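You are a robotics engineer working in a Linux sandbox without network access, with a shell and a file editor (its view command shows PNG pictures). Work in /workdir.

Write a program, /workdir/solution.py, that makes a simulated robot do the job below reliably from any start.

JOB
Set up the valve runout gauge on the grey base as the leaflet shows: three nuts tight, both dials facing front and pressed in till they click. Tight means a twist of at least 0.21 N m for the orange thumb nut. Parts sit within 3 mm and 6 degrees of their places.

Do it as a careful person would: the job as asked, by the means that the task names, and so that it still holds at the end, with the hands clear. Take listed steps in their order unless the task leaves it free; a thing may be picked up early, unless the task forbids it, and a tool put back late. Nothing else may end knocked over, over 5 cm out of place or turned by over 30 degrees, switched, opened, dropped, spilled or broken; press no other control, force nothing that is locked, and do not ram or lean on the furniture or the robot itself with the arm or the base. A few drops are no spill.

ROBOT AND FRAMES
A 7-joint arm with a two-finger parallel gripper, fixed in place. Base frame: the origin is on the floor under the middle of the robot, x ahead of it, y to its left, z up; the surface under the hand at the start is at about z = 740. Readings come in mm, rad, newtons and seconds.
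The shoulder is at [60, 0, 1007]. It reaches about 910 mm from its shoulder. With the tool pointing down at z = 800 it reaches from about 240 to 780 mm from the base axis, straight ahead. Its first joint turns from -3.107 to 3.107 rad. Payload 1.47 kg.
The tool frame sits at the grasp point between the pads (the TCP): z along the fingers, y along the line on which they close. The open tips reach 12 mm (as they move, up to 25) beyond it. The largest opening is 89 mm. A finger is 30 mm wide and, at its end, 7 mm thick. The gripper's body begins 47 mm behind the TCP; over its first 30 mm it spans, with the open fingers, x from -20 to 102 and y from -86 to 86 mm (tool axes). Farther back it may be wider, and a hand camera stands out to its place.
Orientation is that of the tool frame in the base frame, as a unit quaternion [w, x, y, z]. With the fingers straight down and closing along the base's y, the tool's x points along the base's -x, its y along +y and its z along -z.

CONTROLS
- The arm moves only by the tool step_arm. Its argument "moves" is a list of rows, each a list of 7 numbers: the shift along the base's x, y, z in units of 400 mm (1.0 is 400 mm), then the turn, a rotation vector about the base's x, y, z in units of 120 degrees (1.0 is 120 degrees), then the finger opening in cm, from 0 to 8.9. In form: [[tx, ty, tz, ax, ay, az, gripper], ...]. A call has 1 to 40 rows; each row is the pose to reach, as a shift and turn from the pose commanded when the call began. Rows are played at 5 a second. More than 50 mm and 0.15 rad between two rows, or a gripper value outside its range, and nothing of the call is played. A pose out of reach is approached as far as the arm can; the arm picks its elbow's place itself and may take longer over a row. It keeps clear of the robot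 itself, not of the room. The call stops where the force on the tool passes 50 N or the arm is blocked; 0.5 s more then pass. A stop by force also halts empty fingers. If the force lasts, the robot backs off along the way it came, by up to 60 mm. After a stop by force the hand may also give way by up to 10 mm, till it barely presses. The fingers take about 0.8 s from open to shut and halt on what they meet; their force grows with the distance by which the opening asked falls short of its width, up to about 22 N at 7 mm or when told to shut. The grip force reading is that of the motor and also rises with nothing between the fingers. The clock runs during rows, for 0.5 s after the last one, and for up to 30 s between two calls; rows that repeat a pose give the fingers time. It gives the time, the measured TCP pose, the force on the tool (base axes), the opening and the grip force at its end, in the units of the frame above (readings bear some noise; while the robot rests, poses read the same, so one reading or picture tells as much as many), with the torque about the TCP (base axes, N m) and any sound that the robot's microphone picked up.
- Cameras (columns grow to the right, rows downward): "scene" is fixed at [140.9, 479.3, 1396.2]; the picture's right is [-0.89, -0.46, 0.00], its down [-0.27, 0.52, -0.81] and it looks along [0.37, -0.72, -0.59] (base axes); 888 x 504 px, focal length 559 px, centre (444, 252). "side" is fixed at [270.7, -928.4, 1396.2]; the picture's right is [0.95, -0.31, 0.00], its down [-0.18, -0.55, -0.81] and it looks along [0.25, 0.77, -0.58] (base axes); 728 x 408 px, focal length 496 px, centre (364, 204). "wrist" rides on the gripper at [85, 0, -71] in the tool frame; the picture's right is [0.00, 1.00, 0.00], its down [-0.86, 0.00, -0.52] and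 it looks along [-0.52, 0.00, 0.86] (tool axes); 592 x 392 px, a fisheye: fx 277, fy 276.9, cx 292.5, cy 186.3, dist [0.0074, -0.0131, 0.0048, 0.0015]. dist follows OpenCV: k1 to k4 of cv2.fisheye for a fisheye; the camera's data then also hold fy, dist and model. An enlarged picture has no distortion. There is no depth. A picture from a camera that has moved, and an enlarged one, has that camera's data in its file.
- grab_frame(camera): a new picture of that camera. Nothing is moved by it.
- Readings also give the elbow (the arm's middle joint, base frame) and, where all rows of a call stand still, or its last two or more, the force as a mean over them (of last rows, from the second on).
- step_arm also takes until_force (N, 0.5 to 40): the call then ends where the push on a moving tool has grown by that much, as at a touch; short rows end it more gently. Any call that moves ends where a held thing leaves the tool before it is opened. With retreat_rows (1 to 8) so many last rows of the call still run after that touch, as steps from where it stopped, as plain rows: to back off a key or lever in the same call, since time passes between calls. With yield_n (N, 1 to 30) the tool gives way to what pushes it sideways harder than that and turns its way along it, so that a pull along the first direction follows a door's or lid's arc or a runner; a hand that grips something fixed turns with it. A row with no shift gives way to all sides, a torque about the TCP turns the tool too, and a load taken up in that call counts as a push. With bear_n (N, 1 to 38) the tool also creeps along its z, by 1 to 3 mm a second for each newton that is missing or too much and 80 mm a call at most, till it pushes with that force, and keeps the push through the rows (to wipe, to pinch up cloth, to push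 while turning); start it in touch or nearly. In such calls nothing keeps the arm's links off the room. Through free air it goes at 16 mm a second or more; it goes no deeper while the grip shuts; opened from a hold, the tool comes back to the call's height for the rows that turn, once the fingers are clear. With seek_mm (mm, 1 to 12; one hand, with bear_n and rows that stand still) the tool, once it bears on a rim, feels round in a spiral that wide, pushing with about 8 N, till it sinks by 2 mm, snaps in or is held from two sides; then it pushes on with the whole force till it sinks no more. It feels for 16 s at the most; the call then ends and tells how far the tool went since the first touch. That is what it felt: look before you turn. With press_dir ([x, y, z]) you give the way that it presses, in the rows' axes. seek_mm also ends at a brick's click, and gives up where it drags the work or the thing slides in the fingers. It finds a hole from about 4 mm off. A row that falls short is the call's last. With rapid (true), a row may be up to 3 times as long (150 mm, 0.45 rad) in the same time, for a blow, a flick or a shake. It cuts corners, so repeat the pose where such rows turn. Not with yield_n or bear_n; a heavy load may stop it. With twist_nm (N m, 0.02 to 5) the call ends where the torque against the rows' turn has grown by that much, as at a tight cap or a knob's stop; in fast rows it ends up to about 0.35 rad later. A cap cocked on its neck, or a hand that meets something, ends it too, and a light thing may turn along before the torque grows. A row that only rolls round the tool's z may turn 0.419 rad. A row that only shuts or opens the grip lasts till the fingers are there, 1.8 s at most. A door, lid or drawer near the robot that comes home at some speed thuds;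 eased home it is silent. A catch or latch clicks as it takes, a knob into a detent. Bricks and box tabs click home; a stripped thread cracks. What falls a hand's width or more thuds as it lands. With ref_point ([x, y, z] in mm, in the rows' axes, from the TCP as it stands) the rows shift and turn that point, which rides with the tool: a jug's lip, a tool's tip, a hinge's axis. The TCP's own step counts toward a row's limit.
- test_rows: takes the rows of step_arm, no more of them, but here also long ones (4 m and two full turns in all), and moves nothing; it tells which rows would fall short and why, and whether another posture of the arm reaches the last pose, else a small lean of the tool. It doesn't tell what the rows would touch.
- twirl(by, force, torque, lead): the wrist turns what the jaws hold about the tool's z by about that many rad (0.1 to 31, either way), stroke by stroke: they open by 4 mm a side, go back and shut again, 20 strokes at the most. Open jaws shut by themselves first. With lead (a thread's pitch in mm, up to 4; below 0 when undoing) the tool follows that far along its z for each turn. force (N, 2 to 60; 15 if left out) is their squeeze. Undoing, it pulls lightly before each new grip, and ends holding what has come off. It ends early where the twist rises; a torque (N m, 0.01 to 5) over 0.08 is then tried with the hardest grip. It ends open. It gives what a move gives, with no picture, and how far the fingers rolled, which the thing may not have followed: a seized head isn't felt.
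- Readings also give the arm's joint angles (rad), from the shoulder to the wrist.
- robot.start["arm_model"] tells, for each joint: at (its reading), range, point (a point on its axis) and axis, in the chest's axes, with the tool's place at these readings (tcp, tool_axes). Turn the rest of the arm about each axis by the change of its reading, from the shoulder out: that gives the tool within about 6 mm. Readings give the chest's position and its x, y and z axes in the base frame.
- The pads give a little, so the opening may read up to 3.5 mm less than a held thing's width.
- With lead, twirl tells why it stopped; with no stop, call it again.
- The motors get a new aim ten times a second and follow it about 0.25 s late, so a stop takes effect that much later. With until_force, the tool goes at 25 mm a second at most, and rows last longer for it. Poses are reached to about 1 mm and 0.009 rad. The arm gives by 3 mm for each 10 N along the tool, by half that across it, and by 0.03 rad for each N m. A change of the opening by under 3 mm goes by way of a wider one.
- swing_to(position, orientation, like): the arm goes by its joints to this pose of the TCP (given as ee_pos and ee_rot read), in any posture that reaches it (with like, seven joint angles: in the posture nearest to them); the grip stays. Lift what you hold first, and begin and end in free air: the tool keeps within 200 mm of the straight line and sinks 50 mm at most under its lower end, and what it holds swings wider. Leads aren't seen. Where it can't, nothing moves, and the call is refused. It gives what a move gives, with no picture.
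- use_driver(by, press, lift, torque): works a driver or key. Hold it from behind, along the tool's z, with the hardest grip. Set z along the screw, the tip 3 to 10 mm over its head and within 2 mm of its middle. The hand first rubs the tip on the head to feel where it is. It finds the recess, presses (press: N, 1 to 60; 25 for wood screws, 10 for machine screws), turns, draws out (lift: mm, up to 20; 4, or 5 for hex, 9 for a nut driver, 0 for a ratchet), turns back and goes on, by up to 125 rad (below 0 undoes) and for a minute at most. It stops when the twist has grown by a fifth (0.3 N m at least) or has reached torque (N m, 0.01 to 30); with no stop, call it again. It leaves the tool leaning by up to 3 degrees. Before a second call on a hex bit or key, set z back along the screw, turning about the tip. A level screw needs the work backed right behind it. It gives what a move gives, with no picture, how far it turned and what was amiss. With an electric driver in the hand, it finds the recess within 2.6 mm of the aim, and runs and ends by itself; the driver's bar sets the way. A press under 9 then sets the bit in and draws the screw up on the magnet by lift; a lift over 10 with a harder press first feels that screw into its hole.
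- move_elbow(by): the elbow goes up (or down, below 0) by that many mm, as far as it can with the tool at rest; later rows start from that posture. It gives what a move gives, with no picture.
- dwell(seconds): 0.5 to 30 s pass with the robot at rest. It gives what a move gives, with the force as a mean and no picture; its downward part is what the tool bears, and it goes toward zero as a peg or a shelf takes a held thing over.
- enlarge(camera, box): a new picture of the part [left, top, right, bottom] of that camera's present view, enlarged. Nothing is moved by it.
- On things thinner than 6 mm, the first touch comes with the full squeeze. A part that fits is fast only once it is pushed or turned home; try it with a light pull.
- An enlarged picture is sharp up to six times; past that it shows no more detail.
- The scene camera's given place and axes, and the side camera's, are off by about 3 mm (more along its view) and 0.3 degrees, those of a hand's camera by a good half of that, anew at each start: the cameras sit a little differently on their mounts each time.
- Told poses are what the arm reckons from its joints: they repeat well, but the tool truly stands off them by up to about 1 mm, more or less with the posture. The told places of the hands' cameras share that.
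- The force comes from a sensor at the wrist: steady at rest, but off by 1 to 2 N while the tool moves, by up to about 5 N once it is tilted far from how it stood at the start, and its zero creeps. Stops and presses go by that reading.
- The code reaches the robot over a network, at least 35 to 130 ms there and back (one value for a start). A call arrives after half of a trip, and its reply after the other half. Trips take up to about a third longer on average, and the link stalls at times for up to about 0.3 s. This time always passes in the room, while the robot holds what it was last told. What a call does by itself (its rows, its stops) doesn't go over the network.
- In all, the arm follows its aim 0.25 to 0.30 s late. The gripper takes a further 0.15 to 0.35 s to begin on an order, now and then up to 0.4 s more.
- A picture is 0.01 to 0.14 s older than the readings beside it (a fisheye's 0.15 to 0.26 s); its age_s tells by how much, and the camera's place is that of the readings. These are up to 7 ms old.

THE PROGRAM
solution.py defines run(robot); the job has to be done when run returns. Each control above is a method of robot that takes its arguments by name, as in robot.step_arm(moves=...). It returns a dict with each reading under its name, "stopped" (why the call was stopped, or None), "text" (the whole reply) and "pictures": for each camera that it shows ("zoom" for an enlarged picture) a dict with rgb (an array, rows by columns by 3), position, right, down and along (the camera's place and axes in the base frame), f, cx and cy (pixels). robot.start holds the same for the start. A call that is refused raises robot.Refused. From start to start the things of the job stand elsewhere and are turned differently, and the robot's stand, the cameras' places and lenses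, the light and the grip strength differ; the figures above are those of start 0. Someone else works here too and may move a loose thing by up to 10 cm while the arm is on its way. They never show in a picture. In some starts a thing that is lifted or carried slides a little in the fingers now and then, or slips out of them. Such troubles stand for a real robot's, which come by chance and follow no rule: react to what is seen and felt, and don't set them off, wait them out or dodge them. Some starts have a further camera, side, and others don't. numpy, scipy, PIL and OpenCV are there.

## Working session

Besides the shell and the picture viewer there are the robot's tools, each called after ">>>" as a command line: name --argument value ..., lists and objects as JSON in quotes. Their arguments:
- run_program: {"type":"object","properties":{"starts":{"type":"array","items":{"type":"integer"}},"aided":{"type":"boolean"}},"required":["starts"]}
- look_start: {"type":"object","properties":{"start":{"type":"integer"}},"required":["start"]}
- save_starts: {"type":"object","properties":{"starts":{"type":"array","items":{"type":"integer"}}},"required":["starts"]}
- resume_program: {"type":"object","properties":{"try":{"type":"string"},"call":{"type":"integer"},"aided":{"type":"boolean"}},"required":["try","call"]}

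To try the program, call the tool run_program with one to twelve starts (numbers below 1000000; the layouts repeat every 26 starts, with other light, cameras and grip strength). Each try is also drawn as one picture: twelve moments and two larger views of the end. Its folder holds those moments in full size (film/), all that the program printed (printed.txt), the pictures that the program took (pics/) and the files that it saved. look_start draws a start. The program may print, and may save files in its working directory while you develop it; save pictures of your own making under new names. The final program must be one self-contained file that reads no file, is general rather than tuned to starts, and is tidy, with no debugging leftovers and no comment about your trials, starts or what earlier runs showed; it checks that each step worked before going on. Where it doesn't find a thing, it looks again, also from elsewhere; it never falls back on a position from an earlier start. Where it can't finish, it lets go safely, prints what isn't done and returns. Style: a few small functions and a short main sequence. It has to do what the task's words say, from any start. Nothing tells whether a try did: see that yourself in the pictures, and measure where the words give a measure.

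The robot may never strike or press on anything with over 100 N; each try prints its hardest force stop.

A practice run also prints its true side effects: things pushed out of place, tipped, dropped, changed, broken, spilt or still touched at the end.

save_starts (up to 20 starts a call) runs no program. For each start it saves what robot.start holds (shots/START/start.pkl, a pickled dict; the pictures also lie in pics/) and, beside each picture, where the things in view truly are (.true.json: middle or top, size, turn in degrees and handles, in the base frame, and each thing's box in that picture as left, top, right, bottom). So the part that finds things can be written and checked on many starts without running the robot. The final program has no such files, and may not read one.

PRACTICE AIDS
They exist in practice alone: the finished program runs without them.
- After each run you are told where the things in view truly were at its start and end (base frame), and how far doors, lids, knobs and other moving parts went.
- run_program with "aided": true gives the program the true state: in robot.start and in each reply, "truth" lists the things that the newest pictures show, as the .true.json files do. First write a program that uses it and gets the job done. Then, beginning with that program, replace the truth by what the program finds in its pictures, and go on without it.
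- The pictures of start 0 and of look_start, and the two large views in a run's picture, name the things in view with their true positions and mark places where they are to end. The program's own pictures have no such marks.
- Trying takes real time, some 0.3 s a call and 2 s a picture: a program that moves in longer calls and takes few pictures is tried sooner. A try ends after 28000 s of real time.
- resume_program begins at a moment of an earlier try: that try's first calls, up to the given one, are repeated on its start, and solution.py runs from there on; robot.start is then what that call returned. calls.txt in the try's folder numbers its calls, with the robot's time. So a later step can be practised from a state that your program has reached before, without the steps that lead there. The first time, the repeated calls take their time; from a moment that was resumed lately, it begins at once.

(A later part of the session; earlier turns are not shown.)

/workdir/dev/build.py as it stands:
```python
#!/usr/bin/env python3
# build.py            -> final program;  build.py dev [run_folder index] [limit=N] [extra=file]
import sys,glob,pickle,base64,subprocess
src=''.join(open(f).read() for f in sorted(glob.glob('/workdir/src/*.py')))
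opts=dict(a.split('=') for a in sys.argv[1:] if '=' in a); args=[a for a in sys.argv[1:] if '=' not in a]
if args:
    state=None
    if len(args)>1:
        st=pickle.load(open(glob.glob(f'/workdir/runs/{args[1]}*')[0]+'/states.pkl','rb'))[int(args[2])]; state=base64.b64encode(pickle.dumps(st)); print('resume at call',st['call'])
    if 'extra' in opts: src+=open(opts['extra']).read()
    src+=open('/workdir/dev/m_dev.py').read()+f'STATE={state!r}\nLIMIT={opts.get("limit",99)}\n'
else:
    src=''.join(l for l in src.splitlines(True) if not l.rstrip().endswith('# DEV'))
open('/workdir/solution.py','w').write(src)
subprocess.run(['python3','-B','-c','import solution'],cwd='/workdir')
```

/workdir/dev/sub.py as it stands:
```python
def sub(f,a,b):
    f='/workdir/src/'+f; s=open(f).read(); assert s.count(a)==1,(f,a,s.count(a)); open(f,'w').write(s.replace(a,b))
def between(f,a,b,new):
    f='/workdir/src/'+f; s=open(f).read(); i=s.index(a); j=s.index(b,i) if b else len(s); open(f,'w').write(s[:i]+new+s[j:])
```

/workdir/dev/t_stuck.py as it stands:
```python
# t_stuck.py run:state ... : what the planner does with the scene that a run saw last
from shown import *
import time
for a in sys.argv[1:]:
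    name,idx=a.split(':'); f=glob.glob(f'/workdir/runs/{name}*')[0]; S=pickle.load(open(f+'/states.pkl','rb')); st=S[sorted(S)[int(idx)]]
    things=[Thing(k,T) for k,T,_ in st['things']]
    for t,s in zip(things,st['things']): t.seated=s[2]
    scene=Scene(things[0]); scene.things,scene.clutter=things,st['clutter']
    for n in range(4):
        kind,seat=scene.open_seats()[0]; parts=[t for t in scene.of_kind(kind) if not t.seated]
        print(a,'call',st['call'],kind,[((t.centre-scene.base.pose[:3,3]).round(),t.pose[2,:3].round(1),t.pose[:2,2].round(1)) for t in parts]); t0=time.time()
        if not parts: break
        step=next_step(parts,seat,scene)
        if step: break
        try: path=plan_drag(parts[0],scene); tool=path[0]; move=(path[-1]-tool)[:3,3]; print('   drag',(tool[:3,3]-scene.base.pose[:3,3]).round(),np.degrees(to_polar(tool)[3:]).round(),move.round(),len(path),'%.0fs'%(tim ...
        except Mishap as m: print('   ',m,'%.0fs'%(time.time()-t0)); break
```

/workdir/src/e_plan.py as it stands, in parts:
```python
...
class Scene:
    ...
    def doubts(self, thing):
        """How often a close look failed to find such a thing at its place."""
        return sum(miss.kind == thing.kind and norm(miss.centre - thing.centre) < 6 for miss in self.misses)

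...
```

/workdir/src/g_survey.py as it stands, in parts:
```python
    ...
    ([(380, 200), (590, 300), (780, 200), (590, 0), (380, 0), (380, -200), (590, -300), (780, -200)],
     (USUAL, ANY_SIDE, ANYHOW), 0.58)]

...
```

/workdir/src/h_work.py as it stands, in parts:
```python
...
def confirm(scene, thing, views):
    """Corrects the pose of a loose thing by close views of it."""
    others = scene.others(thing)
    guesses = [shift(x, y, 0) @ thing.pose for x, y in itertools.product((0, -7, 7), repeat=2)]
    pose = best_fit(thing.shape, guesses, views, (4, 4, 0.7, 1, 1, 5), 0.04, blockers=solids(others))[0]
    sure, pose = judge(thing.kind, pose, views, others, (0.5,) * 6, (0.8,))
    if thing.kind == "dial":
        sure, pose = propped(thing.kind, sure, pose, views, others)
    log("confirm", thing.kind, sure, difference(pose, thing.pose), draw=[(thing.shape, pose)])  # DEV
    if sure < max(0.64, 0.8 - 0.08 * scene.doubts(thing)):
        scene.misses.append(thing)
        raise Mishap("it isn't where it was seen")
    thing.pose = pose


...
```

```bash
cd /workdir/dev && python3 - <<'EOF'
from sub import *
sub('g_survey.py','ANYHOW), 0.58)]','ANYHOW), 0.65)]')
sub('h_work.py','max(0.64, 0.8 - 0.08 * scene.doubts(thing))','max(0.65, 0.8 - 0.05 * scene.doubts(thing))')
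EOF
cd ../runs; grep -B7 'it is stuck' 018*/log.txt 017*/log.txt | cut -c1-300 | sed 's/T \[[^]]*\]//; s/q \[[^]]*\]//' | grep -v ' look$'; grep -h MISHAP 01[678]*/log.txt | cut -d' ' -f3- | sort | uniq -c | sort -rn
```

```text
018_start7/log.txt-192    . step_arm 12 {'until_force': 6} t 513.90 [687.8, -86.1, 784.1] F [0.1, -0.1, 0.3]  gap 68.80  
018_start7/log.txt-193    . step_arm 3  t 516.20 [680.7, -82.8, 783.9] F [-18.3, 2.7, 7.7]  gap 44.10  
018_start7/log.txt-193 gripped 44.10 44 [-18.3   2.7   7.7] [-6.71 2.37 -0.10 | 0.26 1.53 0.11]
018_start7/log.txt-194    . step_arm 13 {'until_force': 15} t 517.70 [683.2, -83.7, 791.2] F [0.1, -0.8, 5.3]  gap 44.10  stopped in row 5: FORCE
018_start7/log.txt-195    . step_arm 4  t 519.10 [680.1, -82.6, 783.5] F [1.4, -0.5, 5.1]  gap 44.10  
018_start7/log.txt-196    . step_arm 3  t 521.20 [679.9, -82.5, 783.6] F [0.0, 0.2, -0.1]  gap 53.60  
018_start7/log.txt-197    . step_arm 7  t 523.20 [678.8, -80.9, 839.2] F [-0.5, 0.2, -0.2]  gap 53.60  
018_start7/log.txt:197 MISHAP it is stuck
--
018_start9/log.txt-211    . step_arm 12 {'until_force': 6} t 598.10 [676.0, -81.3, 804.1] F [-0.1, -0.6, -0.3]  gap 17.60  
018_start9/log.txt-212    . step_arm 3  t 599.70 [676.4, -81.2, 804.4] F [1.6, 0.3, 0.2]  gap 6.80  
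018_start9/log.txt-212 gripped 6.80 7 [1.6 0.3 0.2] [0.13 -0.33 0.56 | 0.09 0.10 -0.07]
018_start9/log.txt-213    . step_arm 13 {'until_force': 15} t 601.60 [675.8, -82.4, 819.7] F [-0.6, -2.3, -3.6]  gap 6.80  stopped in row 7: FORCE
018_start9/log.txt-214    . step_arm 8  t 603.90 [677.8, -80.6, 805.5] F [-0.3, -2.5, 1.9]  gap 6.80  
018_start9/log.txt-215    . step_arm 3  t 605.50 [676.8, -79.7, 804.0] F [0.4, -1.1, -0.8]  gap 17.30  
018_start9/log.txt-216    . step_arm 8  t 607.70 [676.2, -109.8, 855.7] F [0.2, 0.1, -0.4]  gap 17.30  
018_start9/log.txt:216 MISHAP it is stuck
--
018_start9/log.txt-254    . step_arm 12 {'until_force': 6} t 736.30 [677.2, -74.9, 794.4] F [1.2, -2.0, -1.2]  gap 16.90  
018_start9/log.txt-255    . step_arm 3  t 738.00 [677.2, -74.6, 794.4] F [0.2, 0.3, -0.3]  gap 6.80  
018_start9/log.txt-255 gripped 6.80 7 [ 0.2  0.3 -0.3] [0.05 -0.00 0.27 | -0.03 -0.06 0.20]
018_start9/log.txt-256    . step_arm 13 {'until_force': 15} t 739.60 [675.3, -76.7, 801.8] F [0.2, -0.5, -3.3]  gap 6.80  stopped in row 5: FORCE
018_start9/log.txt-257    . step_arm 4  t 741.00 [677.0, -74.5, 795.1] F [0.0, -0.3, -1.5]  gap 6.80  
018_start9/log.txt-258    . step_arm 3  t 742.60 [677.3, -74.8, 795.2] F [1.1, -1.5, -0.9]  gap 16.90  
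018_start9/log.txt-259    . step_arm 7  t 744.70 [675.6, -105.9, 847.0] F [0.1, 0.0, -0.5]  gap 16.90  
018_start9/log.txt:259 MISHAP it is stuck
--
018_start9/log.txt-299    . step_arm 12 {'until_force': 6} t 875.90 [677.3, -72.9, 791.1] F [0.4, -1.9, -1.0]  gap 16.90  
018_start9/log.txt-300    . step_arm 3  t 877.70 [677.3, -72.6, 791.3] F [0.4, 0.4, 0.1]  gap 6.80  
018_start9/log.txt-300 gripped 6.80 7 [0.4 0.4 0.1] [0.35 0.17 0.03 | -0.06 0.02 0.22]
018_start9/log.txt-301    . step_arm 13 {'until_force': 15} t 879.30 [675.7, -74.5, 798.4] F [0.3, -1.4, -3.5]  gap 6.80  stopped in row 5: FORCE
018_start9/log.txt-302    . step_arm 4  t 881.60 [678.7, -71.4, 792.7] F [0.3, -0.1, -1.1]  gap 6.80  
018_start9/log.txt-303    . step_arm 3  t 883.20 [678.8, -71.9, 792.7] F [1.2, -1.6, -0.7]  gap 16.90  
018_start9/log.txt-304    . step_arm 7  t 885.30 [678.2, -103.0, 844.2] F [0.2, 0.1, -0.3]  gap 16.90  
018_start9/log.txt:304 MISHAP it is stuck
--
018_start9/log.txt-345    . step_arm 12 {'until_force': 6} t 1020.40 [676.3, -83.0, 803.2] F [0.5, 0.1, -0.1]  gap 16.90  
018_start9/log.txt-346    . step_arm 3  t 1023.00 [676.7, -82.9, 803.4] F [1.0, -0.9, 1.3]  gap 6.80  
018_start9/log.txt-346 gripped 6.80 7 [ 1.  -0.9  1.3] [0.01 0.03 -0.24 | -0.06 0.01 0.21]
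018_start9/log.txt-347    . step_arm 13 {'until_force': 15} t 1025.10 [677.3, -82.5, 824.6] F [-0.1, -1.5, -1.6]  gap 6.80  stopped in row 7: FORCE
018_start9/log.txt-348    . step_arm 11  t 1027.90 [677.4, -83.1, 807.6] F [-0.4, 0.0, 11.4]  gap 6.80  
018_start9/log.txt-349    . step_arm 3  t 1030.20 [677.4, -83.1, 807.7] F [0.4, -0.1, -0.2]  gap 16.90  
018_start9/log.txt-350    . step_arm 8  t 1032.40 [675.2, -113.2, 852.1] F [0.3, 0.3, -0.7]  gap 16.90  
018_start9/log.txt:350 MISHAP it is stuck
     30 the grip failed
     28 DROPPED ON PURPOSE
     11 the fingers can't get at it
     10 it isn't on the bench
      9 it isn't where it was seen
      6 it has slid too far in the fingers
      5 it slipped out of the fingers
      5 it is stuck
      5   if _S['lost'] > 1: log('MISHAP', m); raise RuntimeError('given up')
      2 it doesn't sit in the fingers as it should
      1 the thread didn't catch
```

```bash
cd /workdir && python3 dev/build.py dev && rm -rf runs/00[3-7]_* runs/01[0-4]_* && cat dev/brief.py
```

```text
#!/usr/bin/env python3
# brief.py run_prefix... : only the unusual lines of a log
import sys,glob,re
import numpy as np
for a in sys.argv[1:]:
  for f in sorted(glob.glob(f'/workdir/runs/{a}*/log.txt')):
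    print('##',f.split('/')[-2]); out=[]; t=0
    for l in open(f):
        w=l.split()
        if len(w)<2: continue
        if w[1]=='.':
            t=float(w[w.index('t')+1])
            m=re.search(r'heard:[^.;]*',l)
            if m and 'snap' not in m[0]: out.append(f'{w[0]} {m[0].strip()}')
            if 'left the tool' in l or 'blocked' in l or '50 N' in l: out.append(w[0]+' '+l[l.index('gap'):].strip()[:200])
            continue
        v=re.search(r'\[([-\d. ]+)\|([-\d. ]+)\]',l)
        if v: d,r=(np.array(x.split(),float) for x in v.groups()); s='[%s|%s]'%(' '.join('%.1f'%x for x in d),' '.join('%.0f'%x for x in r))
        k=w[1]
        if k=='===': out.append(f'\n{w[0]} #{w[3]} {w[4]} t{t:.0f}:')
        elif k=='found':
            if float(w[3])<0.8: out.append(f'{w[0]} found {w[2]} {w[3]} '+l[l.index('<'):l.index(']')+1])
        elif k=='confirm':
            if float(w[3])<0.85 or abs(d).max()>2: out.append(f'{w[0]} confirm {w[2]} {w[3]} {s}')
        elif k=='held':
            if float(w[2])<0.6 or abs(d).max()>2.2 or abs(r).max()>3: out.append(f'{w[0]} held {w[2]} {s}')
        elif k=='owner':
            if float(w[2])<0.85 or abs(d).max()>1.3: out.append(f'{w[0]} owner {w[2]} {s}')
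        elif k=='inspect':
            if float(w[2])<0.85 or abs(d).max()>1.5 or abs(r).max()>4.2: out.append(f'{w[0]} inspect {w[2]} {s}')
        elif k=='lowered':
            if abs(d[2])>1.8: out.append(f'{w[0]} low {d[2]:.1f}')
        elif k=='gripped':
            if abs(float(w[2])-float(w[3]))>1: out.append(f'{w[0]} gap {w[2]}/{w[3]}')
        elif k in('look','plan','clutter','base','leaflet'): pass
        elif k=='end': out.append(f'\n{l.strip()} t{t:.0f}')
        else: out.append(l.strip()[:160])
    txt='; '.join(out).replace('; \n','\n').replace(':;',':')
    print(re.sub(r'\n\d+ #(\d+) (\w+) t\d+:(?=\n)',r' |\1 \2',txt))
```

>>> run_program --starts '[26,28,33,35,36,37,38,29,30,31]' --aided true

```text
start 26: the program ran to its end; ended at 1355 s after 399 calls; force stops 0; side effects: none; picture: runs/020_start26/film.png
truly, at the start (base frame, mm): blue vee block middle [526.0, -251.0, 755.0], turned 14.0 degrees; blue vee block middle [597.0, 39.0, 755.0], turned -56.0 degrees; red end stop middle [450.0, 134.0, 759.0], turned 141.0 degrees; master valve middle [735.0, -9.0, 765.0], turned -97.0 degrees; yellow roller arm middle [503.0, -162.0, 751.0], turned -33.0 degrees; tall black spacer middle [828.0, -417.0, 773.0], turned 65.0 degrees; green dial arm middle [403.0, -201.0, 747.0], turned -47.0 degrees; short brass spacer middle [578.0, -369.0, 766.0], turned 35.0 degrees; green dial arm middle [660.0, 3.0, 747.0], turned -173.0 degrees; dial indicator middle [573.0, -311.0, 749.0], turned -142.0 degrees; dial indicator middle [419.0, -304.0, 749.0], turned -66.0 degrees; orange thumb nut middle [737.0, -376.0, 748.0], turned -145.0 degrees; orange thumb nut middle [619.0, -441.0, 748.0], turned 99.0 degrees; orange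 thumb nut middle [631.0, -538.0, 748.0], turned 80.0 degrees; dial holder middle [498.0, -425.0, 763.0], turned -90.0 degrees; small ring gauge middle [473.0, -565.0, 748.0], turned 90.0 degrees
truly, at the end (base frame, mm): blue vee block middle [678.0, -176.0, 771.0], turned 90.0 degrees; blue vee block middle [678.0, -256.0, 771.0], turned -90.0 degrees; red end stop middle [678.0, -291.0, 775.0], turned -90.0 degrees; master valve middle [678.0, -214.0, 782.0], turned -90.0 degrees; yellow roller arm middle [648.0, -198.0, 797.0], turned -90.0 degrees; tall black spacer middle [726.0, -149.0, 789.0], turned 95.0 degrees; green dial arm middle [712.0, -149.0, 829.0], turned -90.0 degrees; short brass spacer middle [726.0, -230.0, 782.0], turned -175.0 degrees; green dial arm middle [712.0, -230.0, 815.0], turned -91.0 degrees; dial indicator middle [679.0, -149.0, 845.0], turned -89.0 degrees; dial indicator middle [679.0, -229.0, 831.0], turned -90.0 degrees; orange thumb nut middle [726.0, -230.0, 830.0], turned -132.0 degrees; orange thumb nut middle [632.0, -199.0, 812.0], turned -124.0 degrees; orange thumb nut middle [726.0, -149.0, 844.0], turned 91.0 degrees; leaflet middle [886.0, -145.0, 873.0], turned -90.0 degrees; valve rest middle [735.0, -6.0, 753.0], turned -97.0 degrees

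start 28: the program ran to its end; ended at 1158 s after 316 calls; force stops 0; side effects: none; picture: runs/020_start28/film.png
truly, at the start (base frame, mm): blue vee block middle [420.0, -168.0, 755.0], turned 57.0 degrees; blue vee block middle [529.0, -49.0, 755.0], turned -33.0 degrees; red end stop middle [552.0, 205.0, 759.0], turned -89.0 degrees; master valve middle [631.0, 151.0, 765.0], turned -101.0 degrees; yellow roller arm middle [666.0, 266.0, 751.0], turned 93.0 degrees; tall black spacer middle [804.0, -289.0, 773.0], turned 40.0 degrees; green dial arm middle [560.0, 65.0, 747.0], turned -17.0 degrees; short brass spacer middle [543.0, -110.0, 766.0], turned -141.0 degrees; green dial arm middle [706.0, 166.0, 747.0], turned 19.0 degrees; dial indicator middle [506.0, 73.0, 749.0], turned 108.0 degrees; dial indicator middle [618.0, -407.0, 749.0], turned 148.0 degrees; orange thumb nut middle [715.0, -187.0, 748.0], turned -10.0 degrees; orange thumb nut middle [577.0, -264.0, 748.0], turned 163.0 degrees; orange thumb nut middle [661.0, -310.0, 748.0], turned -174.0 degrees; dial holder middle [498.0, -275.0, 763.0], turned -90.0 degrees; valve rest middle [631.0, 154.0, 753.0], turned -101.0 degrees
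truly, at the end (base frame, mm): blue vee block middle [678.0, -26.0, 771.0], turned 90.0 degrees; blue vee block middle [678.0, -106.0, 771.0], turned -90.0 degrees; red end stop middle [678.0, -141.0, 775.0], turned -90.0 degrees; master valve middle [678.0, -64.0, 782.0], turned -90.0 degrees; yellow roller arm middle [648.0, -49.0, 797.0], turned -90.0 degrees; tall black spacer middle [726.0, 1.0, 789.0], turned 9.0 degrees; green dial arm middle [712.0, 1.0, 829.0], turned -91.0 degrees; short brass spacer middle [727.0, -80.0, 782.0], turned -142.0 degrees; green dial arm middle [712.0, -80.0, 815.0], turned -90.0 degrees; dial indicator middle [679.0, -79.0, 831.0], turned -90.0 degrees; dial indicator middle [679.0, 2.0, 845.0], turned -90.0 degrees; orange thumb nut middle [726.0, -80.0, 830.0], turned -89.0 degrees; orange thumb nut middle [632.0, -49.0, 812.0], turned 149.0 degrees; orange thumb nut middle [726.0, 1.0, 844.0], turned -75.0 degrees; valve rest middle [631.0, 154.0, 753.0], turned -101.0 degrees; leaflet middle [885.0, -40.0, 873.0], turned -92.0 degrees

start 33: the program ran to its end; ended at 1391 s after 445 calls; force stops 0; side effects: none; picture: runs/020_start33/film.png
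truly, at the start (base frame, mm): blue vee block middle [689.0, 201.0, 755.0], turned -7.0 degrees; blue vee block middle [569.0, -170.0, 755.0], turned 31.0 degrees; red end stop middle [363.0, -132.0, 759.0], turned 5.0 degrees; master valve middle [721.0, 92.0, 765.0], turned -76.0 degrees; yellow roller arm middle [545.0, -60.0, 751.0], turned -33.0 degrees; tall black spacer middle [732.0, -311.0, 773.0], turned -6.0 degrees; green dial arm middle [629.0, 68.0, 747.0], turned -20.0 degrees; short brass spacer middle [608.0, -398.0, 766.0], turned -74.0 degrees; green dial arm middle [537.0, 140.0, 747.0], turned 157.0 degrees; dial indicator middle [432.0, -376.0, 749.0], turned -11.0 degrees; dial indicator middle [560.0, -222.0, 756.0], turned 18.0 degrees; orange thumb nut middle [649.0, -246.0, 748.0], turned 99.0 degrees; orange thumb nut middle [681.0, -330.0, 748.0], turned 123.0 degrees; orange thumb nut middle [656.0, -411.0, 748.0], turned 173.0 degrees; dial holder middle [551.0, -318.0, 763.0], turned -87.0 degrees; small ring gauge middle [473.0, -465.0, 748.0], turned 90.0 degrees
truly, at the end (base frame, mm): blue vee block middle [678.0, -156.0, 771.0], turned 90.0 degrees; blue vee block middle [678.0, -76.0, 771.0], turned 90.0 degrees; red end stop middle [678.0, -191.0, 775.0], turned -90.0 degrees; master valve middle [678.0, -114.0, 782.0], turned -90.0 degrees; yellow roller arm middle [463.0, -205.0, 750.0], turned 130.0 degrees; tall black spacer middle [732.0, -311.0, 773.0], turned -6.0 degrees; green dial arm middle [629.0, 68.0, 747.0], turned -20.0 degrees; short brass spacer middle [608.0, -398.0, 766.0], turned -74.0 degrees; green dial arm middle [537.0, 140.0, 747.0], turned 157.0 degrees; dial indicator middle [432.0, -376.0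, 749.0], turned -11.0 degrees; dial indicator middle [554.0, -353.0, 795.0], turned -86.0 degrees; orange thumb nut middle [649.0, -246.0, 748.0], turned 99.0 degrees; orange thumb nut middle [681.0, -330.0, 748.0], turned 123.0 degrees; orange thumb nut middle [656.0, -411.0, 748.0], turned 173.0 degrees; dial holder middle [552.0, -319.0, 763.0], turned -86.0 degrees; small ring gauge middle [473.0, -465.0, 748.0], turned 90.0 degrees
Not fitted: roller, nut, black, brass, arm, arm, nut, nut, dial, dial (it slipped out of the fingers).

start 35: the program ran to its end; ended at 1048 s after 272 calls; force stops 0; side effects: none; picture: runs/020_start35/film.png
truly, at the start (base frame, mm): blue vee block middle [471.0, 294.0, 755.0], turned 79.0 degrees; blue vee block middle [554.0, -153.0, 755.0], turned 21.0 degrees; red end stop middle [397.0, 7.0, 759.0], turned 143.0 degrees; master valve middle [661.0, 127.0, 765.0], turned -74.0 degrees; yellow roller arm middle [564.0, 228.0, 751.0], turned 179.0 degrees; tall black spacer middle [630.0, -327.0, 773.0], turned -76.0 degrees; green dial arm middle [326.0, 123.0, 747.0], turned 157.0 degrees; short brass spacer middle [513.0, -12.0, 766.0], turned -106.0 degrees; green dial arm middle [550.0, 67.0, 747.0], turned 141.0 degrees; dial indicator middle [450.0, -87.0, 749.0], turned -94.0 degrees; dial indicator middle [424.0, -225.0, 749.0], turned 15.0 degrees; orange thumb nut middle [617.0, -223.0, 748.0], turned 109.0 degrees; orange thumb nut middle [672.0, -242.0, 748.0], turned 90.0 degrees; orange thumb nut middle [700.0, -290.0, 748.0], turned -90.0 degrees; green stem seal middle [473.0, 335.0, 746.0], turned 90.0 degrees
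truly, at the end (base frame, mm): blue vee block middle [678.0, -26.0, 771.0], turned 90.0 degrees; blue vee block middle [678.0, -106.0, 771.0], turned -90.0 degrees; red end stop middle [678.0, -141.0, 775.0], turned 90.0 degrees; master valve middle [678.0, -64.0, 782.0], turned -90.0 degrees; yellow roller arm middle [648.0, -49.0, 797.0], turned -90.0 degrees; tall black spacer middle [726.0, 1.0, 789.0], turned 44.0 degrees; green dial arm middle [711.0, 1.0, 829.0], turned -90.0 degrees; short brass spacer middle [727.0, -80.0, 782.0], turned -105.0 degrees; green dial arm middle [712.0, -80.0, 815.0], turned -90.0 degrees; dial indicator middle [679.0, -80.0, 831.0], turned -90.0 degrees; dial indicator middle [678.0, 1.0, 845.0], turned -90.0 degrees; orange thumb nut middle [632.0, -49.0, 812.0], turned 97.0 degrees; orange thumb nut middle [726.0, -80.0, 830.0], turned 74.0 degrees; orange thumb nut middle [726.0, 1.0, 844.0], turned -52.0 degrees; valve rest middle [660.0, 130.0, 753.0], turned -74.0 degrees; leaflet middle [884.0, -82.0, 873.0], turned -92.0 degrees

start 36: the program ran to its end; ended at 1152 s after 319 calls; force stops 0; side effects: none; picture: runs/020_start36/film.png
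truly, at the start (base frame, mm): blue vee block middle [497.0, 242.0, 755.0], turned 122.0 degrees; blue vee block middle [783.0, 414.0, 755.0], turned -43.0 degrees; red end stop middle [378.0, 373.0, 759.0], turned 152.0 degrees; master valve middle [694.0, 307.0, 765.0], turned -61.0 degrees; yellow roller arm middle [606.0, 403.0, 751.0], turned 8.0 degrees; tall black spacer middle [737.0, -74.0, 773.0], turned -131.0 degrees; green dial arm middle [389.0, 150.0, 747.0], turned 128.0 degrees; short brass spacer middle [641.0, -160.0, 766.0], turned 50.0 degrees; green dial arm middle [388.0, 5.0, 747.0], turned -19.0 degrees; dial indicator middle [513.0, 145.0, 749.0], turned -9.0 degrees; dial indicator middle [764.0, -142.0, 749.0], turned -102.0 degrees; orange thumb nut middle [643.0, -67.0, 748.0], turned 67.0 degrees; orange thumb nut middle [563.0, -1.0, 748.0], turned 77.0 degrees; orange thumb nut middle [771.0, -213.0, 748.0], turned -8.0 degrees; dial holder middle [498.0, -125.0, 763.0], turned -90.0 degrees; red plug gauge middle [548.0, -284.0, 784.0], turned 90.0 degrees
truly, at the end (base frame, mm): blue vee block middle [678.0, 44.0, 771.0], turned 90.0 degrees; blue vee block middle [678.0, 124.0, 771.0], turned -90.0 degrees; red end stop middle [678.0, 9.0, 775.0], turned 90.0 degrees; master valve middle [678.0, 86.0, 782.0], turned -90.0 degrees; yellow roller arm middle [647.0, 101.0, 797.0], turned -90.0 degrees; tall black spacer middle [726.0, 151.0, 789.0], turned 139.0 degrees; green dial arm middle [711.0, 151.0, 829.0], turned -91.0 degrees; short brass spacer middle [726.0, 70.0, 782.0], turned -161.0 degrees; green dial arm middle [711.0, 70.0, 815.0], turned -90.0 degrees; dial indicator middle [678.0, 70.0, 831.0], turned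 -90.0 degrees; dial indicator middle [678.0, 152.0, 845.0], turned -88.0 degrees; orange thumb nut middle [726.0, 70.0, 830.0], turned -113.0 degrees; orange thumb nut middle [632.0, 101.0, 812.0], turned 66.0 degrees; orange thumb nut middle [726.0, 151.0, 844.0], turned -167.0 degrees; valve rest middle [692.0, 309.0, 753.0], turned -61.0 degrees; leaflet middle [892.0, 90.0, 873.0], turned -90.0 degrees

start 37: the program ran to its end; ended at 1541 s after 447 calls; force stops 0; side effects: none; picture: runs/020_start37/film.png
truly, at the start (base frame, mm): blue vee block middle [627.0, 255.0, 755.0], turned 18.0 degrees; blue vee block middle [432.0, 91.0, 755.0], turned -40.0 degrees; red end stop middle [474.0, 395.0, 759.0], turned -73.0 degrees; master valve middle [687.0, 273.0, 765.0], turned -94.0 degrees; yellow roller arm middle [739.0, 285.0, 751.0], turned -175.0 degrees; tall black spacer middle [521.0, 171.0, 773.0], turned -159.0 degrees; green dial arm middle [495.0, 300.0, 747.0], turned 73.0 degrees; short brass spacer middle [561.0, -53.0, 766.0], turned 177.0 degrees; green dial arm middle [595.0, 436.0, 747.0], turned 92.0 degrees; dial indicator middle [848.0, -197.0, 749.0], turned -172.0 degrees; dial indicator middle [578.0, 185.0, 755.0], turned 69.0 degrees; orange thumb nut middle [708.0, -62.0, 748.0], turned -143.0 degrees; orange thumb nut middle [720.0, -147.0, 748.0], turned 70.0 degrees; orange thumb nut middle [790.0, -249.0, 748.0], turned -60.0 degrees; dial holder middle [498.0, -125.0, 763.0], turned -90.0 degrees; small ring gauge middle [473.0, -265.0, 748.0], turned 90.0 degrees
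truly, at the end (base frame, mm): blue vee block middle [678.0, 44.0, 771.0], turned -90.0 degrees; blue vee block middle [678.0, 124.0, 771.0], turned -90.0 degrees; red end stop middle [678.0, 9.0, 775.0], turned -90.0 degrees; master valve middle [678.0, 86.0, 782.0], turned -90.0 degrees; yellow roller arm middle [648.0, 101.0, 797.0], turned -90.0 degrees; tall black spacer middle [726.0, 151.0, 789.0], turned 25.0 degrees; green dial arm middle [711.0, 71.0, 814.0], turned -90.0 degrees; short brass spacer middle [726.0, 70.0, 782.0], turned 178.0 degrees; green dial arm middle [555.0, 436.0, 747.0], turned -108.0 degrees; dial indicator middle [848.0, -197.0, 749.0], turned -172.0 degrees; dial indicator middle [578.0, 185.0, 755.0], turned 69.0 degrees; orange thumb nut middle [708.0, -62.0, 748.0], turned -143.0 degrees; orange thumb nut middle [632.0, 101.0, 812.0], turned 89.0 degrees; orange thumb nut middle [790.0, -249.0, 748.0], turned -60.0 degrees; spring retainer middle [528.0, 482.0, 745.0], turned 90.0 degrees; black pivot thumb nut middle [591.0, 495.0, 747.0], turned 95.0 degrees
Not fitted: arm, nut, nut, dial, dial (it slipped out of the fingers).

start 38: the program ran to its end; ended at 1107 s after 284 calls; force stops 0; side effects: none; picture: runs/020_start38/film.png
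truly, at the start (base frame, mm): blue vee block middle [492.0, -71.0, 755.0], turned 26.0 degrees; blue vee block middle [840.0, 254.0, 755.0], turned -31.0 degrees; red end stop middle [465.0, 257.0, 759.0], turned -134.0 degrees; master valve middle [655.0, 224.0, 765.0], turned -114.0 degrees; yellow roller arm middle [527.0, 160.0, 751.0], turned 59.0 degrees; tall black spacer middle [619.0, -344.0, 773.0], turned 159.0 degrees; green dial arm middle [477.0, 32.0, 747.0], turned 160.0 degrees; short brass spacer middle [408.0, 4.0, 766.0], turned 130.0 degrees; green dial arm middle [549.0, 42.0, 747.0], turned 155.0 degrees; dial indicator middle [568.0, -99.0, 749.0], turned 145.0 degrees; dial indicator middle [592.0, -58.0, 761.0], turned -82.0 degrees; orange thumb nut middle [748.0, -162.0, 748.0], turned -130.0 degrees; orange thumb nut middle [644.0, -158.0, 748.0], turned 75.0 degrees; orange thumb nut middle [598.0, -274.0, 748.0], turned 32.0 degrees; dial holder middle [498.0, -225.0, 763.0], turned -90.0 degrees; red plug gauge middle [548.0, -384.0, 784.0], turned 90.0 degrees
truly, at the end (base frame, mm): blue vee block middle [678.0, -56.0, 771.0], turned -90.0 degrees; blue vee block middle [678.0, 24.0, 771.0], turned -90.0 degrees; red end stop middle [678.0, -91.0, 775.0], turned 90.0 degrees; master valve middle [678.0, -15.0, 782.0], turned -90.0 degrees; yellow roller arm middle [648.0, 0.0, 797.0], turned -90.0 degrees; tall black spacer middle [726.0, 51.0, 789.0], turned -110.0 degrees; green dial arm middle [711.0, 51.0, 829.0], turned -91.0 degrees; short brass spacer middle [726.0, -30.0, 782.0], turned -107.0 degrees; green dial arm middle [711.0, -30.0, 815.0], turned -90.0 degrees; dial indicator middle [678.0, 51.0, 845.0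], turned -89.0 degrees; dial indicator middle [678.0, -30.0, 831.0], turned -90.0 degrees; orange thumb nut middle [726.0, 51.0, 844.0], turned 47.0 degrees; orange thumb nut middle [632.0, 1.0, 812.0], turned 94.0 degrees; orange thumb nut middle [726.0, -30.0, 830.0], turned 17.0 degrees; valve rest middle [656.0, 227.0, 753.0], turned -114.0 degrees; leaflet middle [888.0, -66.0, 873.0], turned -91.0 degrees

start 29: the program ran to its end; ended at 1136 s after 299 calls; force stops 0; side effects: none; picture: runs/020_start29/film.png
truly, at the start (base frame, mm): blue vee block middle [480.0, 4.0, 755.0], turned 73.0 degrees; blue vee block middle [562.0, -23.0, 755.0], turned -40.0 degrees; red end stop middle [492.0, 80.0, 759.0], turned -124.0 degrees; master valve middle [699.0, 245.0, 751.0], turned 118.0 degrees; yellow roller arm middle [342.0, 106.0, 751.0], turned 174.0 degrees; tall black spacer middle [547.0, -318.0, 773.0], turned -74.0 degrees; green dial arm middle [520.0, -260.0, 747.0], turned -80.0 degrees; short brass spacer middle [561.0, -373.0, 766.0], turned -124.0 degrees; green dial arm middle [416.0, -86.0, 747.0], turned 71.0 degrees; dial indicator middle [430.0, -250.0, 749.0], turned 50.0 degrees; dial indicator middle [563.0, -117.0, 749.0], turned 38.0 degrees; orange thumb nut middle [738.0, -251.0, 748.0], turned 119.0 degrees; orange thumb nut middle [628.0, -370.0, 748.0], turned -86.0 degrees; orange thumb nut middle [729.0, -387.0, 748.0], turned 96.0 degrees; valve rest middle [703.0, 90.0, 753.0], turned -90.0 degrees; dial holder middle [465.0, -358.0, 763.0], turned -114.0 degrees
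truly, at the end (base frame, mm): blue vee block middle [678.0, -75.0, 771.0], turned 90.0 degrees; blue vee block middle [678.0, -156.0, 771.0], turned 90.0 degrees; red end stop middle [678.0, -191.0, 775.0], turned 90.0 degrees; master valve middle [678.0, -114.0, 782.0], turned -90.0 degrees; yellow roller arm middle [648.0, -99.0, 797.0], turned -90.0 degrees; tall black spacer middle [726.0, -49.0, 789.0], turned 77.0 degrees; green dial arm middle [711.0, -130.0, 815.0], turned -90.0 degrees; short brass spacer middle [725.0, -130.0, 782.0], turned -4.0 degrees; green dial arm middle [712.0, -49.0, 829.0], turned -91.0 degrees; dial indicator middle [679.0, -48.0, 845.0], turned -88.0 degrees; dial indicator middle [678.0, -130.0, 831.0], turned -90.0 degrees; orange thumb nut middle [726.0, -130.0, 830.0], turned 131.0 degrees; orange thumb nut middle [632.0, -99.0, 812.0], turned -69.0 degrees; orange thumb nut middle [726.0, -49.0, 844.0], turned 105.0 degrees; valve rest middle [703.0, 90.0, 753.0], turned -90.0 degrees; leaflet middle [880.0, -178.0, 873.0], turned -89.0 degrees

start 30: the program ran to its end; ended at 1459 s after 396 calls; force stops 0; side effects: none; picture: runs/020_start30/film.png
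truly, at the start (base frame, mm): blue vee block middle [506.0, 23.0, 755.0], turned -106.0 degrees; blue vee block middle [367.0, 34.0, 755.0], turned 72.0 degrees; red end stop middle [452.0, -55.0, 759.0], turned 93.0 degrees; master valve middle [851.0, 175.0, 751.0], turned 14.0 degrees; yellow roller arm middle [603.0, 120.0, 751.0], turned 10.0 degrees; tall black spacer middle [451.0, 19.0, 773.0], turned -60.0 degrees; green dial arm middle [524.0, -184.0, 747.0], turned -89.0 degrees; short brass spacer middle [611.0, 29.0, 766.0], turned -38.0 degrees; green dial arm middle [507.0, 170.0, 747.0], turned -51.0 degrees; dial indicator middle [539.0, -84.0, 749.0], turned 54.0 degrees; dial indicator middle [419.0, -143.0, 749.0], turned -146.0 degrees; orange thumb nut middle [722.0, -253.0, 748.0], turned -66.0 degrees; orange thumb nut middle [656.0, -321.0, 748.0], turned -24.0 degrees; orange thumb nut middle [728.0, -353.0, 748.0], turned 90.0 degrees; dial holder middle [498.0, -325.0, 763.0], turned -90.0 degrees; valve rest middle [703.0, 90.0, 753.0], turned -90.0 degrees
truly, at the end (base frame, mm): blue vee block middle [678.0, -76.0, 771.0], turned -90.0 degrees; blue vee block middle [678.0, -156.0, 771.0], turned -90.0 degrees; red end stop middle [678.0, -191.0, 775.0], turned -90.0 degrees; master valve middle [678.0, -115.0, 782.0], turned -90.0 degrees; yellow roller arm middle [648.0, -99.0, 797.0], turned -90.0 degrees; tall black spacer middle [726.0, -48.0, 789.0], turned 179.0 degrees; green dial arm middle [711.0, -49.0, 829.0], turned -90.0 degrees; short brass spacer middle [726.0, -130.0, 782.0], turned -97.0 degrees; green dial arm middle [712.0, -130.0, 815.0], turned -90.0 degrees; dial indicator middle [679.0, -130.0, 831.0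], turned -90.0 degrees; dial indicator middle [678.0, -48.0, 845.0], turned -90.0 degrees; orange thumb nut middle [726.0, -130.0, 830.0], turned 84.0 degrees; orange thumb nut middle [632.0, -99.0, 812.0], turned -37.0 degrees; orange thumb nut middle [726.0, -49.0, 844.0], turned 97.0 degrees; valve rest middle [703.0, 90.0, 753.0], turned -90.0 degrees; leaflet middle [875.0, -149.0, 873.0], turned -91.0 degrees

start 31: the program ran to its end; ended at 1299 s after 394 calls; force stops 0; side effects: none; picture: runs/020_start31/film.png
truly, at the start (base frame, mm): blue vee block middle [446.0, 250.0, 755.0], turned 57.0 degrees; blue vee block middle [479.0, -90.0, 755.0], turned -127.0 degrees; red end stop middle [618.0, 110.0, 759.0], turned 178.0 degrees; master valve middle [757.0, 309.0, 751.0], turned 93.0 degrees; yellow roller arm middle [547.0, 239.0, 751.0], turned -31.0 degrees; tall black spacer middle [402.0, -15.0, 773.0], turned -61.0 degrees; green dial arm middle [533.0, -158.0, 747.0], turned -121.0 degrees; short brass spacer middle [523.0, 0.0, 766.0], turned 4.0 degrees; green dial arm middle [483.0, 88.0, 747.0], turned 71.0 degrees; dial indicator middle [579.0, -305.0, 749.0], turned 10.0 degrees; dial indicator middle [421.0, -122.0, 749.0], turned -176.0 degrees; orange thumb nut middle [726.0, -214.0, 748.0], turned 118.0 degrees; orange thumb nut middle [728.0, -309.0, 748.0], turned 67.0 degrees; orange thumb nut middle [643.0, -207.0, 748.0], turned 64.0 degrees; dial holder middle [524.0, -316.0, 763.0], turned -57.0 degrees
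truly, at the end (base frame, mm): blue vee block middle [678.0, -26.0, 771.0], turned 90.0 degrees; blue vee block middle [678.0, -106.0, 771.0], turned 90.0 degrees; red end stop middle [678.0, -141.0, 775.0], turned 90.0 degrees; master valve middle [678.0, -64.0, 782.0], turned -90.0 degrees; yellow roller arm middle [648.0, -49.0, 797.0], turned -90.0 degrees; tall black spacer middle [726.0, 1.0, 789.0], turned -60.0 degrees; green dial arm middle [712.0, -80.0, 815.0], turned -90.0 degrees; short brass spacer middle [727.0, -80.0, 782.0], turned 5.0 degrees; green dial arm middle [712.0, 2.0, 829.0], turned -91.0 degrees; dial indicator middle [679.0, 2.0, 845.0], turned -90.0 degrees; dial indicator middle [679.0, -80.0, 831.0], turned -89.0 degrees; orange thumb nut middle [726.0, -80.0, 830.0], turned 101.0 degrees; orange thumb nut middle [726.0, 1.0, 844.0], turned -176.0 degrees; orange thumb nut middle [632.0, -49.0, 812.0], turned 64.0 degrees; valve rest middle [703.0, 140.0, 753.0], turned -90.0 degrees; leaflet middle [875.0, -65.0, 873.0], turned -89.0 degrees
```

```bash
cd /workdir && python3 dev/brief.py 020_start33 020_start37 | cut -c1-330; grep -h 'plan' runs/020_start33/log.txt runs/020_start37/log.txt | cut -c1-150
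```

```text
## 020_start33

9 #0 stop t25: 36 gap 0.00 q [-0.8 -0.2  0.4  2.6  0.1  0.7 -0.7] stopped in row 3: the held thing left the tool; 36 MISHAP it slipped out of the fingers |1 stop
70 #2 stop t222: 72 confirm stop 0.94 [-0.0 2.1 -0.0|0 0 0]
84 #3 vee t253: 93 heard: thud stopped in row 19: the held thing left the tool; 93 gap 0.00 q [ 0.3  0.9 -0.8  1.4  0.7  1.1  0.9] heard: thud stopped in row 19: the held thing left the tool; 93 MISHAP it slipped out of the fingers
93 #4 vee t275: 113 cand vee 0.66 <[570.1 468.5 770. ] [-153.4  -94.1    0. ]>; 131 confirm vee 0.16 [-0.2 -0.6 -0.1|0 -0 -0]; 131 MISHAP it isn't where it was seen
131 #5 vee t396: 153 confirm vee 0.32 [-0.5 -0.3 -0.1|0 -0 0]; 153 MISHAP it isn't where it was seen
153 #6 vee t475: 174 confirm vee 0.37 [-0.4 -0.1 -0.1|0 -0 0]; 174 MISHAP it isn't where it was seen
174 #7 vee t551: 191 found vee 0.77 <[ 677.6 -155.5  765.5]
205 #8 vee t649: 216 low 11.5; 217 low 10.6
222 #9 valve t680: 236 pushed [0.20 -5.10 0.20 | 0.00 0.00 0.08] [0.4 0.9 0. ]
242 #10 roller t719: 246 gap 0.00/20; 248 MISHAP the grip failed
248 #11 roller t733: 272 gap 0.00 q [-0.6  0.2  0.2  2.3 -0.1  0.6 -1.3] stopped in row 7: the held thing left the tool; 272 MISHAP it slipped out of the fingers
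272 #12 roller t818: 298 MISHAP it slipped out of the fingers
298 #13 roller t905: 299 gap 0.00 q [-0.3  0.  -0.   2.2  0.   0.9 -1.3] stopped in row 2: the held thing left the tool |14 roller
348 #15 roller t1046: 348 drag roller <[ 536.4 -238.2  793.9] [155.9 -90.   -0. ]> <[ 516.4 -218.2  793.9] [155.9 -90.   -0. ]>
352 #16 roller t1057: 370 drag roller <[ 511.8 -225.2  783.5] [155.9  90.    0. ]> <[ 511.8 -205.2  783.5] [155.9  90.    0. ]>
376 #17 roller t1134: 394 drag roller <[ 506.8 -207.   783.2] [ -81.  -140.4  -14.3]> <[ 491.8 -207.   783.2] [ -81.  -140.4  -14.3]>
398 #18 roller t1216: 415 drag roller <[ 490.5 -206.1  783. ] [  88.6 -153.5  -31.3]> <[ 475.5 -206.1  783. ] [  88.6 -153.5  -31.3]>
420 #19 roller t1303: 437 drag roller <[ 475.  -198.4  783.5] [  46.6 -173.9   -0. ]> <[ 460.  -198.4  783.5] [  46.6 -173.9   -0. ]>
445 end real 2159 t1391
## 020_start37

11 #0 stop t32: 28 found dial 0.77 <[565.2 190.  752.4]; 39 low 7.9
43 #1 vee t131: 55 low 8.9; 56 low 7.5
60 #2 vee t164: 72 low 9.5; 73 low 9.6; 74 sought [-0.53 0.01 -0.38 | -0.16 -0.11 -0.20] [0.1 0.5 0.9]
78 #3 valve t198: 91 low 2.1; 92 low 2.1; 93 pushed [-0.30 -3.60 -0.20 | -0.49 -0.16 -0.08] [0.2 1.3 0.2]
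99 #4 roller t236: 101 confirm roller 0.00 [0.9 -6.8 -0.0|0 -0 -4]; 101 MISHAP it isn't where it was seen |5 roller |6 nut |7 black |8 brass |9 arm
202 #10 arm t642: 209 heard: thud stopped in row 3: the held thing left the tool; 209 gap 0.00 q [ 0.4  1.   0.6  0.8 -0.5  1.4 -2.3] heard: thud stopped in row 3: the held thing left the tool; 209 MISHAP it slipped out of the fingers
209 #11 arm t660: 210 gap 0.00 q [ 0.4  1.   0.6  0.8 -0.5  1.4 -2.3] stopped in row 1: the held thing left the tool; 230 cand arm 0.73 <[611.3 473.2 765.4] [ -25.6 -169.7  -19.4]>; 247 found arm 0.78 <[611.3 473.2 765.5]; 247 drag arm <[599.5 479.4 792.3] [ 44.6 166.5  29.4]> <[599.5 459.4 792.3] [ 44.6 166.5  29.4]>
251 #12 arm t808: 268 found arm 0.78 <[610.9 456.8 754. ]; 268 drag arm <[625.5 455.5 776.8] [  0.  168.1  25.7]> <[610.5 445.5 776.8] [  0.  168.1  25.7]>
272 #13 arm t891: 290 drag arm <[625.7 448.8 776.8] [-162.1    0.   -14.3]> <[610.7 443.8 776.8] [-162.1    0.   -14.3]>
294 #14 arm t976: 312 drag arm <[613.6 445.  776.8] [-138.6   80.    -0. ]> <[598.6 440.  776.8] [-138.6   80.    -0. ]>
316 #15 arm t1059: 336 cand dial 0.72 <[564.5 190.3 753.4] [ -21.4 -101.3  -17. ]>; 354 drag arm <[601.5 443.1 776.8] [-159.   -42.6  -20.5]> <[586.5 443.1 776.8] [-159.   -42.6  -20.5]>
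358 #16 arm t1209: 375 found dial 0.78 <[565.2 191.4 753.6]; 375 drag arm <[591.3 440.6 778.5] [ 90.  155.9   0. ]> <[576.3 440.6 778.5] [ 90.  155.9   0. ]>
379 #17 arm t1287: 397 drag arm <[588.7 438.9 778.3] [173.9 -46.6  -0. ]> <[573.7 428.9 778.3] [173.9 -46.6  -0. ]>
401 #18 arm t1373: 418 drag arm <[573.8 440.4 776.8] [-121.9  121.9   29.4]> <[558.8 440.4 776.8] [-121.9  121.9   29.4]>
422 #19 arm t1456: 442 drag arm <[565.2 430.7 776.8] [155.1  41.5   7.3]> <[550.2 430.7 776.8] [155.1  41.5   7.3]>
447 end real 2690 t1541
28 plan stop 6.00 steps 1 tested 2 w 44 54.00 polar [ -0.   0. -28.] [   0.   -0. -107.] grip [ 0.  0. 28.]
56 plan stop 22.67 steps 2 tested 73 w 44 54.00 polar [-22.  56. 159.] [ -37.  -20. -119.] grip [ -0. -24.   5.]
70 plan stop 10.84 steps 1 tested 83 w 44 54.00 polar [  53.   33. -122.] [14.  5. 72.] grip [-0. 16. 34.]
84 plan vee 11.46 steps 1 tested 2079 w 14 24.00 polar [-10. -11.  42.] [  4. -15. -14.] grip [18.  0. 42.]
84 plan vee 6.17 steps 1 tested 41 w 44 54.00 polar [ 0. -0. 24.] [ 0. -0. 76.] grip [ 0. -5. 30.]
129 plan vee 11.69 steps 2 tested 2132 w 14 24.00 polar [-0. -0. 41.] [ 0.  0. 89.] grip [-0.  0. 31.]
129 plan vee 7.55 steps 1 tested 305 w 44 54.00 polar [25.  8. 74.] [  29.    8. -105.] grip [ 0. 11. 34.]
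149 plan vee 11.66 steps 2 tested 2124 w 14 24.00 polar [-0. -0. 41.] [ 0. -0. 94.] grip [-0.  0. 31.]
149 plan vee 7.56 steps 1 tested 317 w 44 54.00 polar [25.  8. 74.] [  29.    8. -105.] grip [ 0. 11. 34.]
172 plan vee 11.69 steps 2 tested 2136 w 14 24.00 polar [-0. -0. 41.] [ 0.  0. 89.] grip [-0.  0. 31.]
172 plan vee 7.54 steps 1 tested 297 w 44 54.00 polar [25.  8. 74.] [  29.    8. -105.] grip [ 0. 11. 34.]
191 plan vee 11.66 steps 2 tested 2100 w 14 24.00 polar [-0.  0. 41.] [ 0. -0. 94.] grip [-0.  0. 31.]
191 plan vee 7.54 steps 1 tested 297 w 44 54.00 polar [  25.    8. -106.] [29.  8. 75.] grip [  0. -11.  34.]
205 plan vee 5.41 steps 1 tested 2 w 14 24.00 polar [-0.  0. 41.] [ 0. -0. -7.] grip [-0.  0. 31.]
222 plan valve 5.79 steps 1 tested 74 w 7 17.00 polar [  0.   0. -95.] [   0.   -0. -100.] grip [  0.   5. -17.]
242 plan roller 5.65 steps 1 tested 2 w 20 30.00 polar [  0.  -0. -65.] [  0.  -0. -10.] grip [-3.  0. 29.]
267 plan roller 5.84 steps 1 tested 2 w 20 30.00 polar [ -0.  -0. -76.] [  0.  -0. -10.] grip [-3.  0. 32.]
289 plan roller 5.84 steps 1 tested 2 w 20 30.00 polar [  0.  -0. -75.] [  0.  -0. -10.] grip [-3.  0. 32.]
318 plan dial 7.51 steps 1 tested 4 w 17 27.00 polar [-27.   8. 120.] [-39.  21. -62.] grip [ 0. 14. 14.]
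333 plan dial 5.10 steps 1 tested 2 w 17 27.00 polar [ -0.  -1. 116.] [ 0. -0. 51.] grip [ 0.  0. 14.]
28 plan stop 5.62 steps 1 tested 2 w 44 54.00 polar [  0.  -0. 117.] [ 0. -0. 91.] grip [ 0.  0. 28.]
43 plan vee 6.17 steps 1 tested 29 w 44 54.00 polar [-0. -0.  6.] [ 0. -0. 94.] grip [ 0. -5. 30.]
43 plan vee 6.33 steps 1 tested 30 w 44 54.00 polar [ 0.  0. 54.] [ 0. -0. 94.] grip [-0.  5. 30.]
60 plan vee 5.58 steps 1 tested 2 w 14 24.00 polar [  0.   0. -35.] [ 0. -0. 11.] grip [-0.  0. 31.]
78 plan valve 6.33 steps 1 tested 102 w 7 17.00 polar [  1.   3. -62.] [  0.  -0. -82.] grip [  0.   5. -17.]
99 plan roller 18.73 steps 1 tested 2 w 82 89.00 polar [ -4. -14.  17.] [ 15.  -3. -80.] grip [16.  7. 23.]
99 plan roller 14.82 steps 2 tested 4 w 20 30.00 polar [ 28.  -9. -72.] [-28. -12.  67.] grip [ 6.  0. 34.]
118 plan roller 22.13 steps 1 tested 4 w 82 89.00 polar [-11. -28.  22.] [ 30.  -5. -80.] grip [16.  4. 24.]
118 plan roller 22.13 steps 1 tested 4 w 82 89.00 polar [-11. -28.  22.] [ 30.  -5. -80.] grip [16.  4. 24.]
132 plan nut 7.15 steps 1 tested 2 w 28 38.00 polar [ -0.  -0. 145.] [  0.  -0. 130.] grip [-0.  0. 31.]
132 plan nut 7.15 steps 1 tested 2 w 28 38.00 polar [  0.  -0. 137.] [  0.  -0. 130.] grip [-0.  0. 31.]
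132 plan nut 16.69 steps 2 tested 4 w 28 38.00 polar [ -3. -15.  11.] [-12.   9. 128.] grip [-4.  0. 33.]
158 plan black 7.67 steps 1 tested 1361 w 20 30.00 polar [  23.   19. -129.] [-21. -22.  43.] grip [11.  0. 54.]
172 plan brass 7.45 steps 1 tested 1420 w 20 30.00 polar [-0.  0. -6.] [ 0. -0.  6.] grip [-0.  0. 58.]
187 plan arm 5.58 steps 1 tested 2 w 22 32.00 polar [  -0.   -0. -128.] [ 0. -0.  6.] grip [-15.   0.  30.]
187 plan arm 5.75 steps 1 tested 2 w 22 32.00 polar [  -0.   -0. -142.] [ 0. -0.  6.] grip [-15.   0.  30.]
202 plan arm 5.75 steps 1 tested 2 w 22 32.00 polar [  -0.   -0. -142.] [ 0. -0. 13.] grip [-15.   0.  30.]
```

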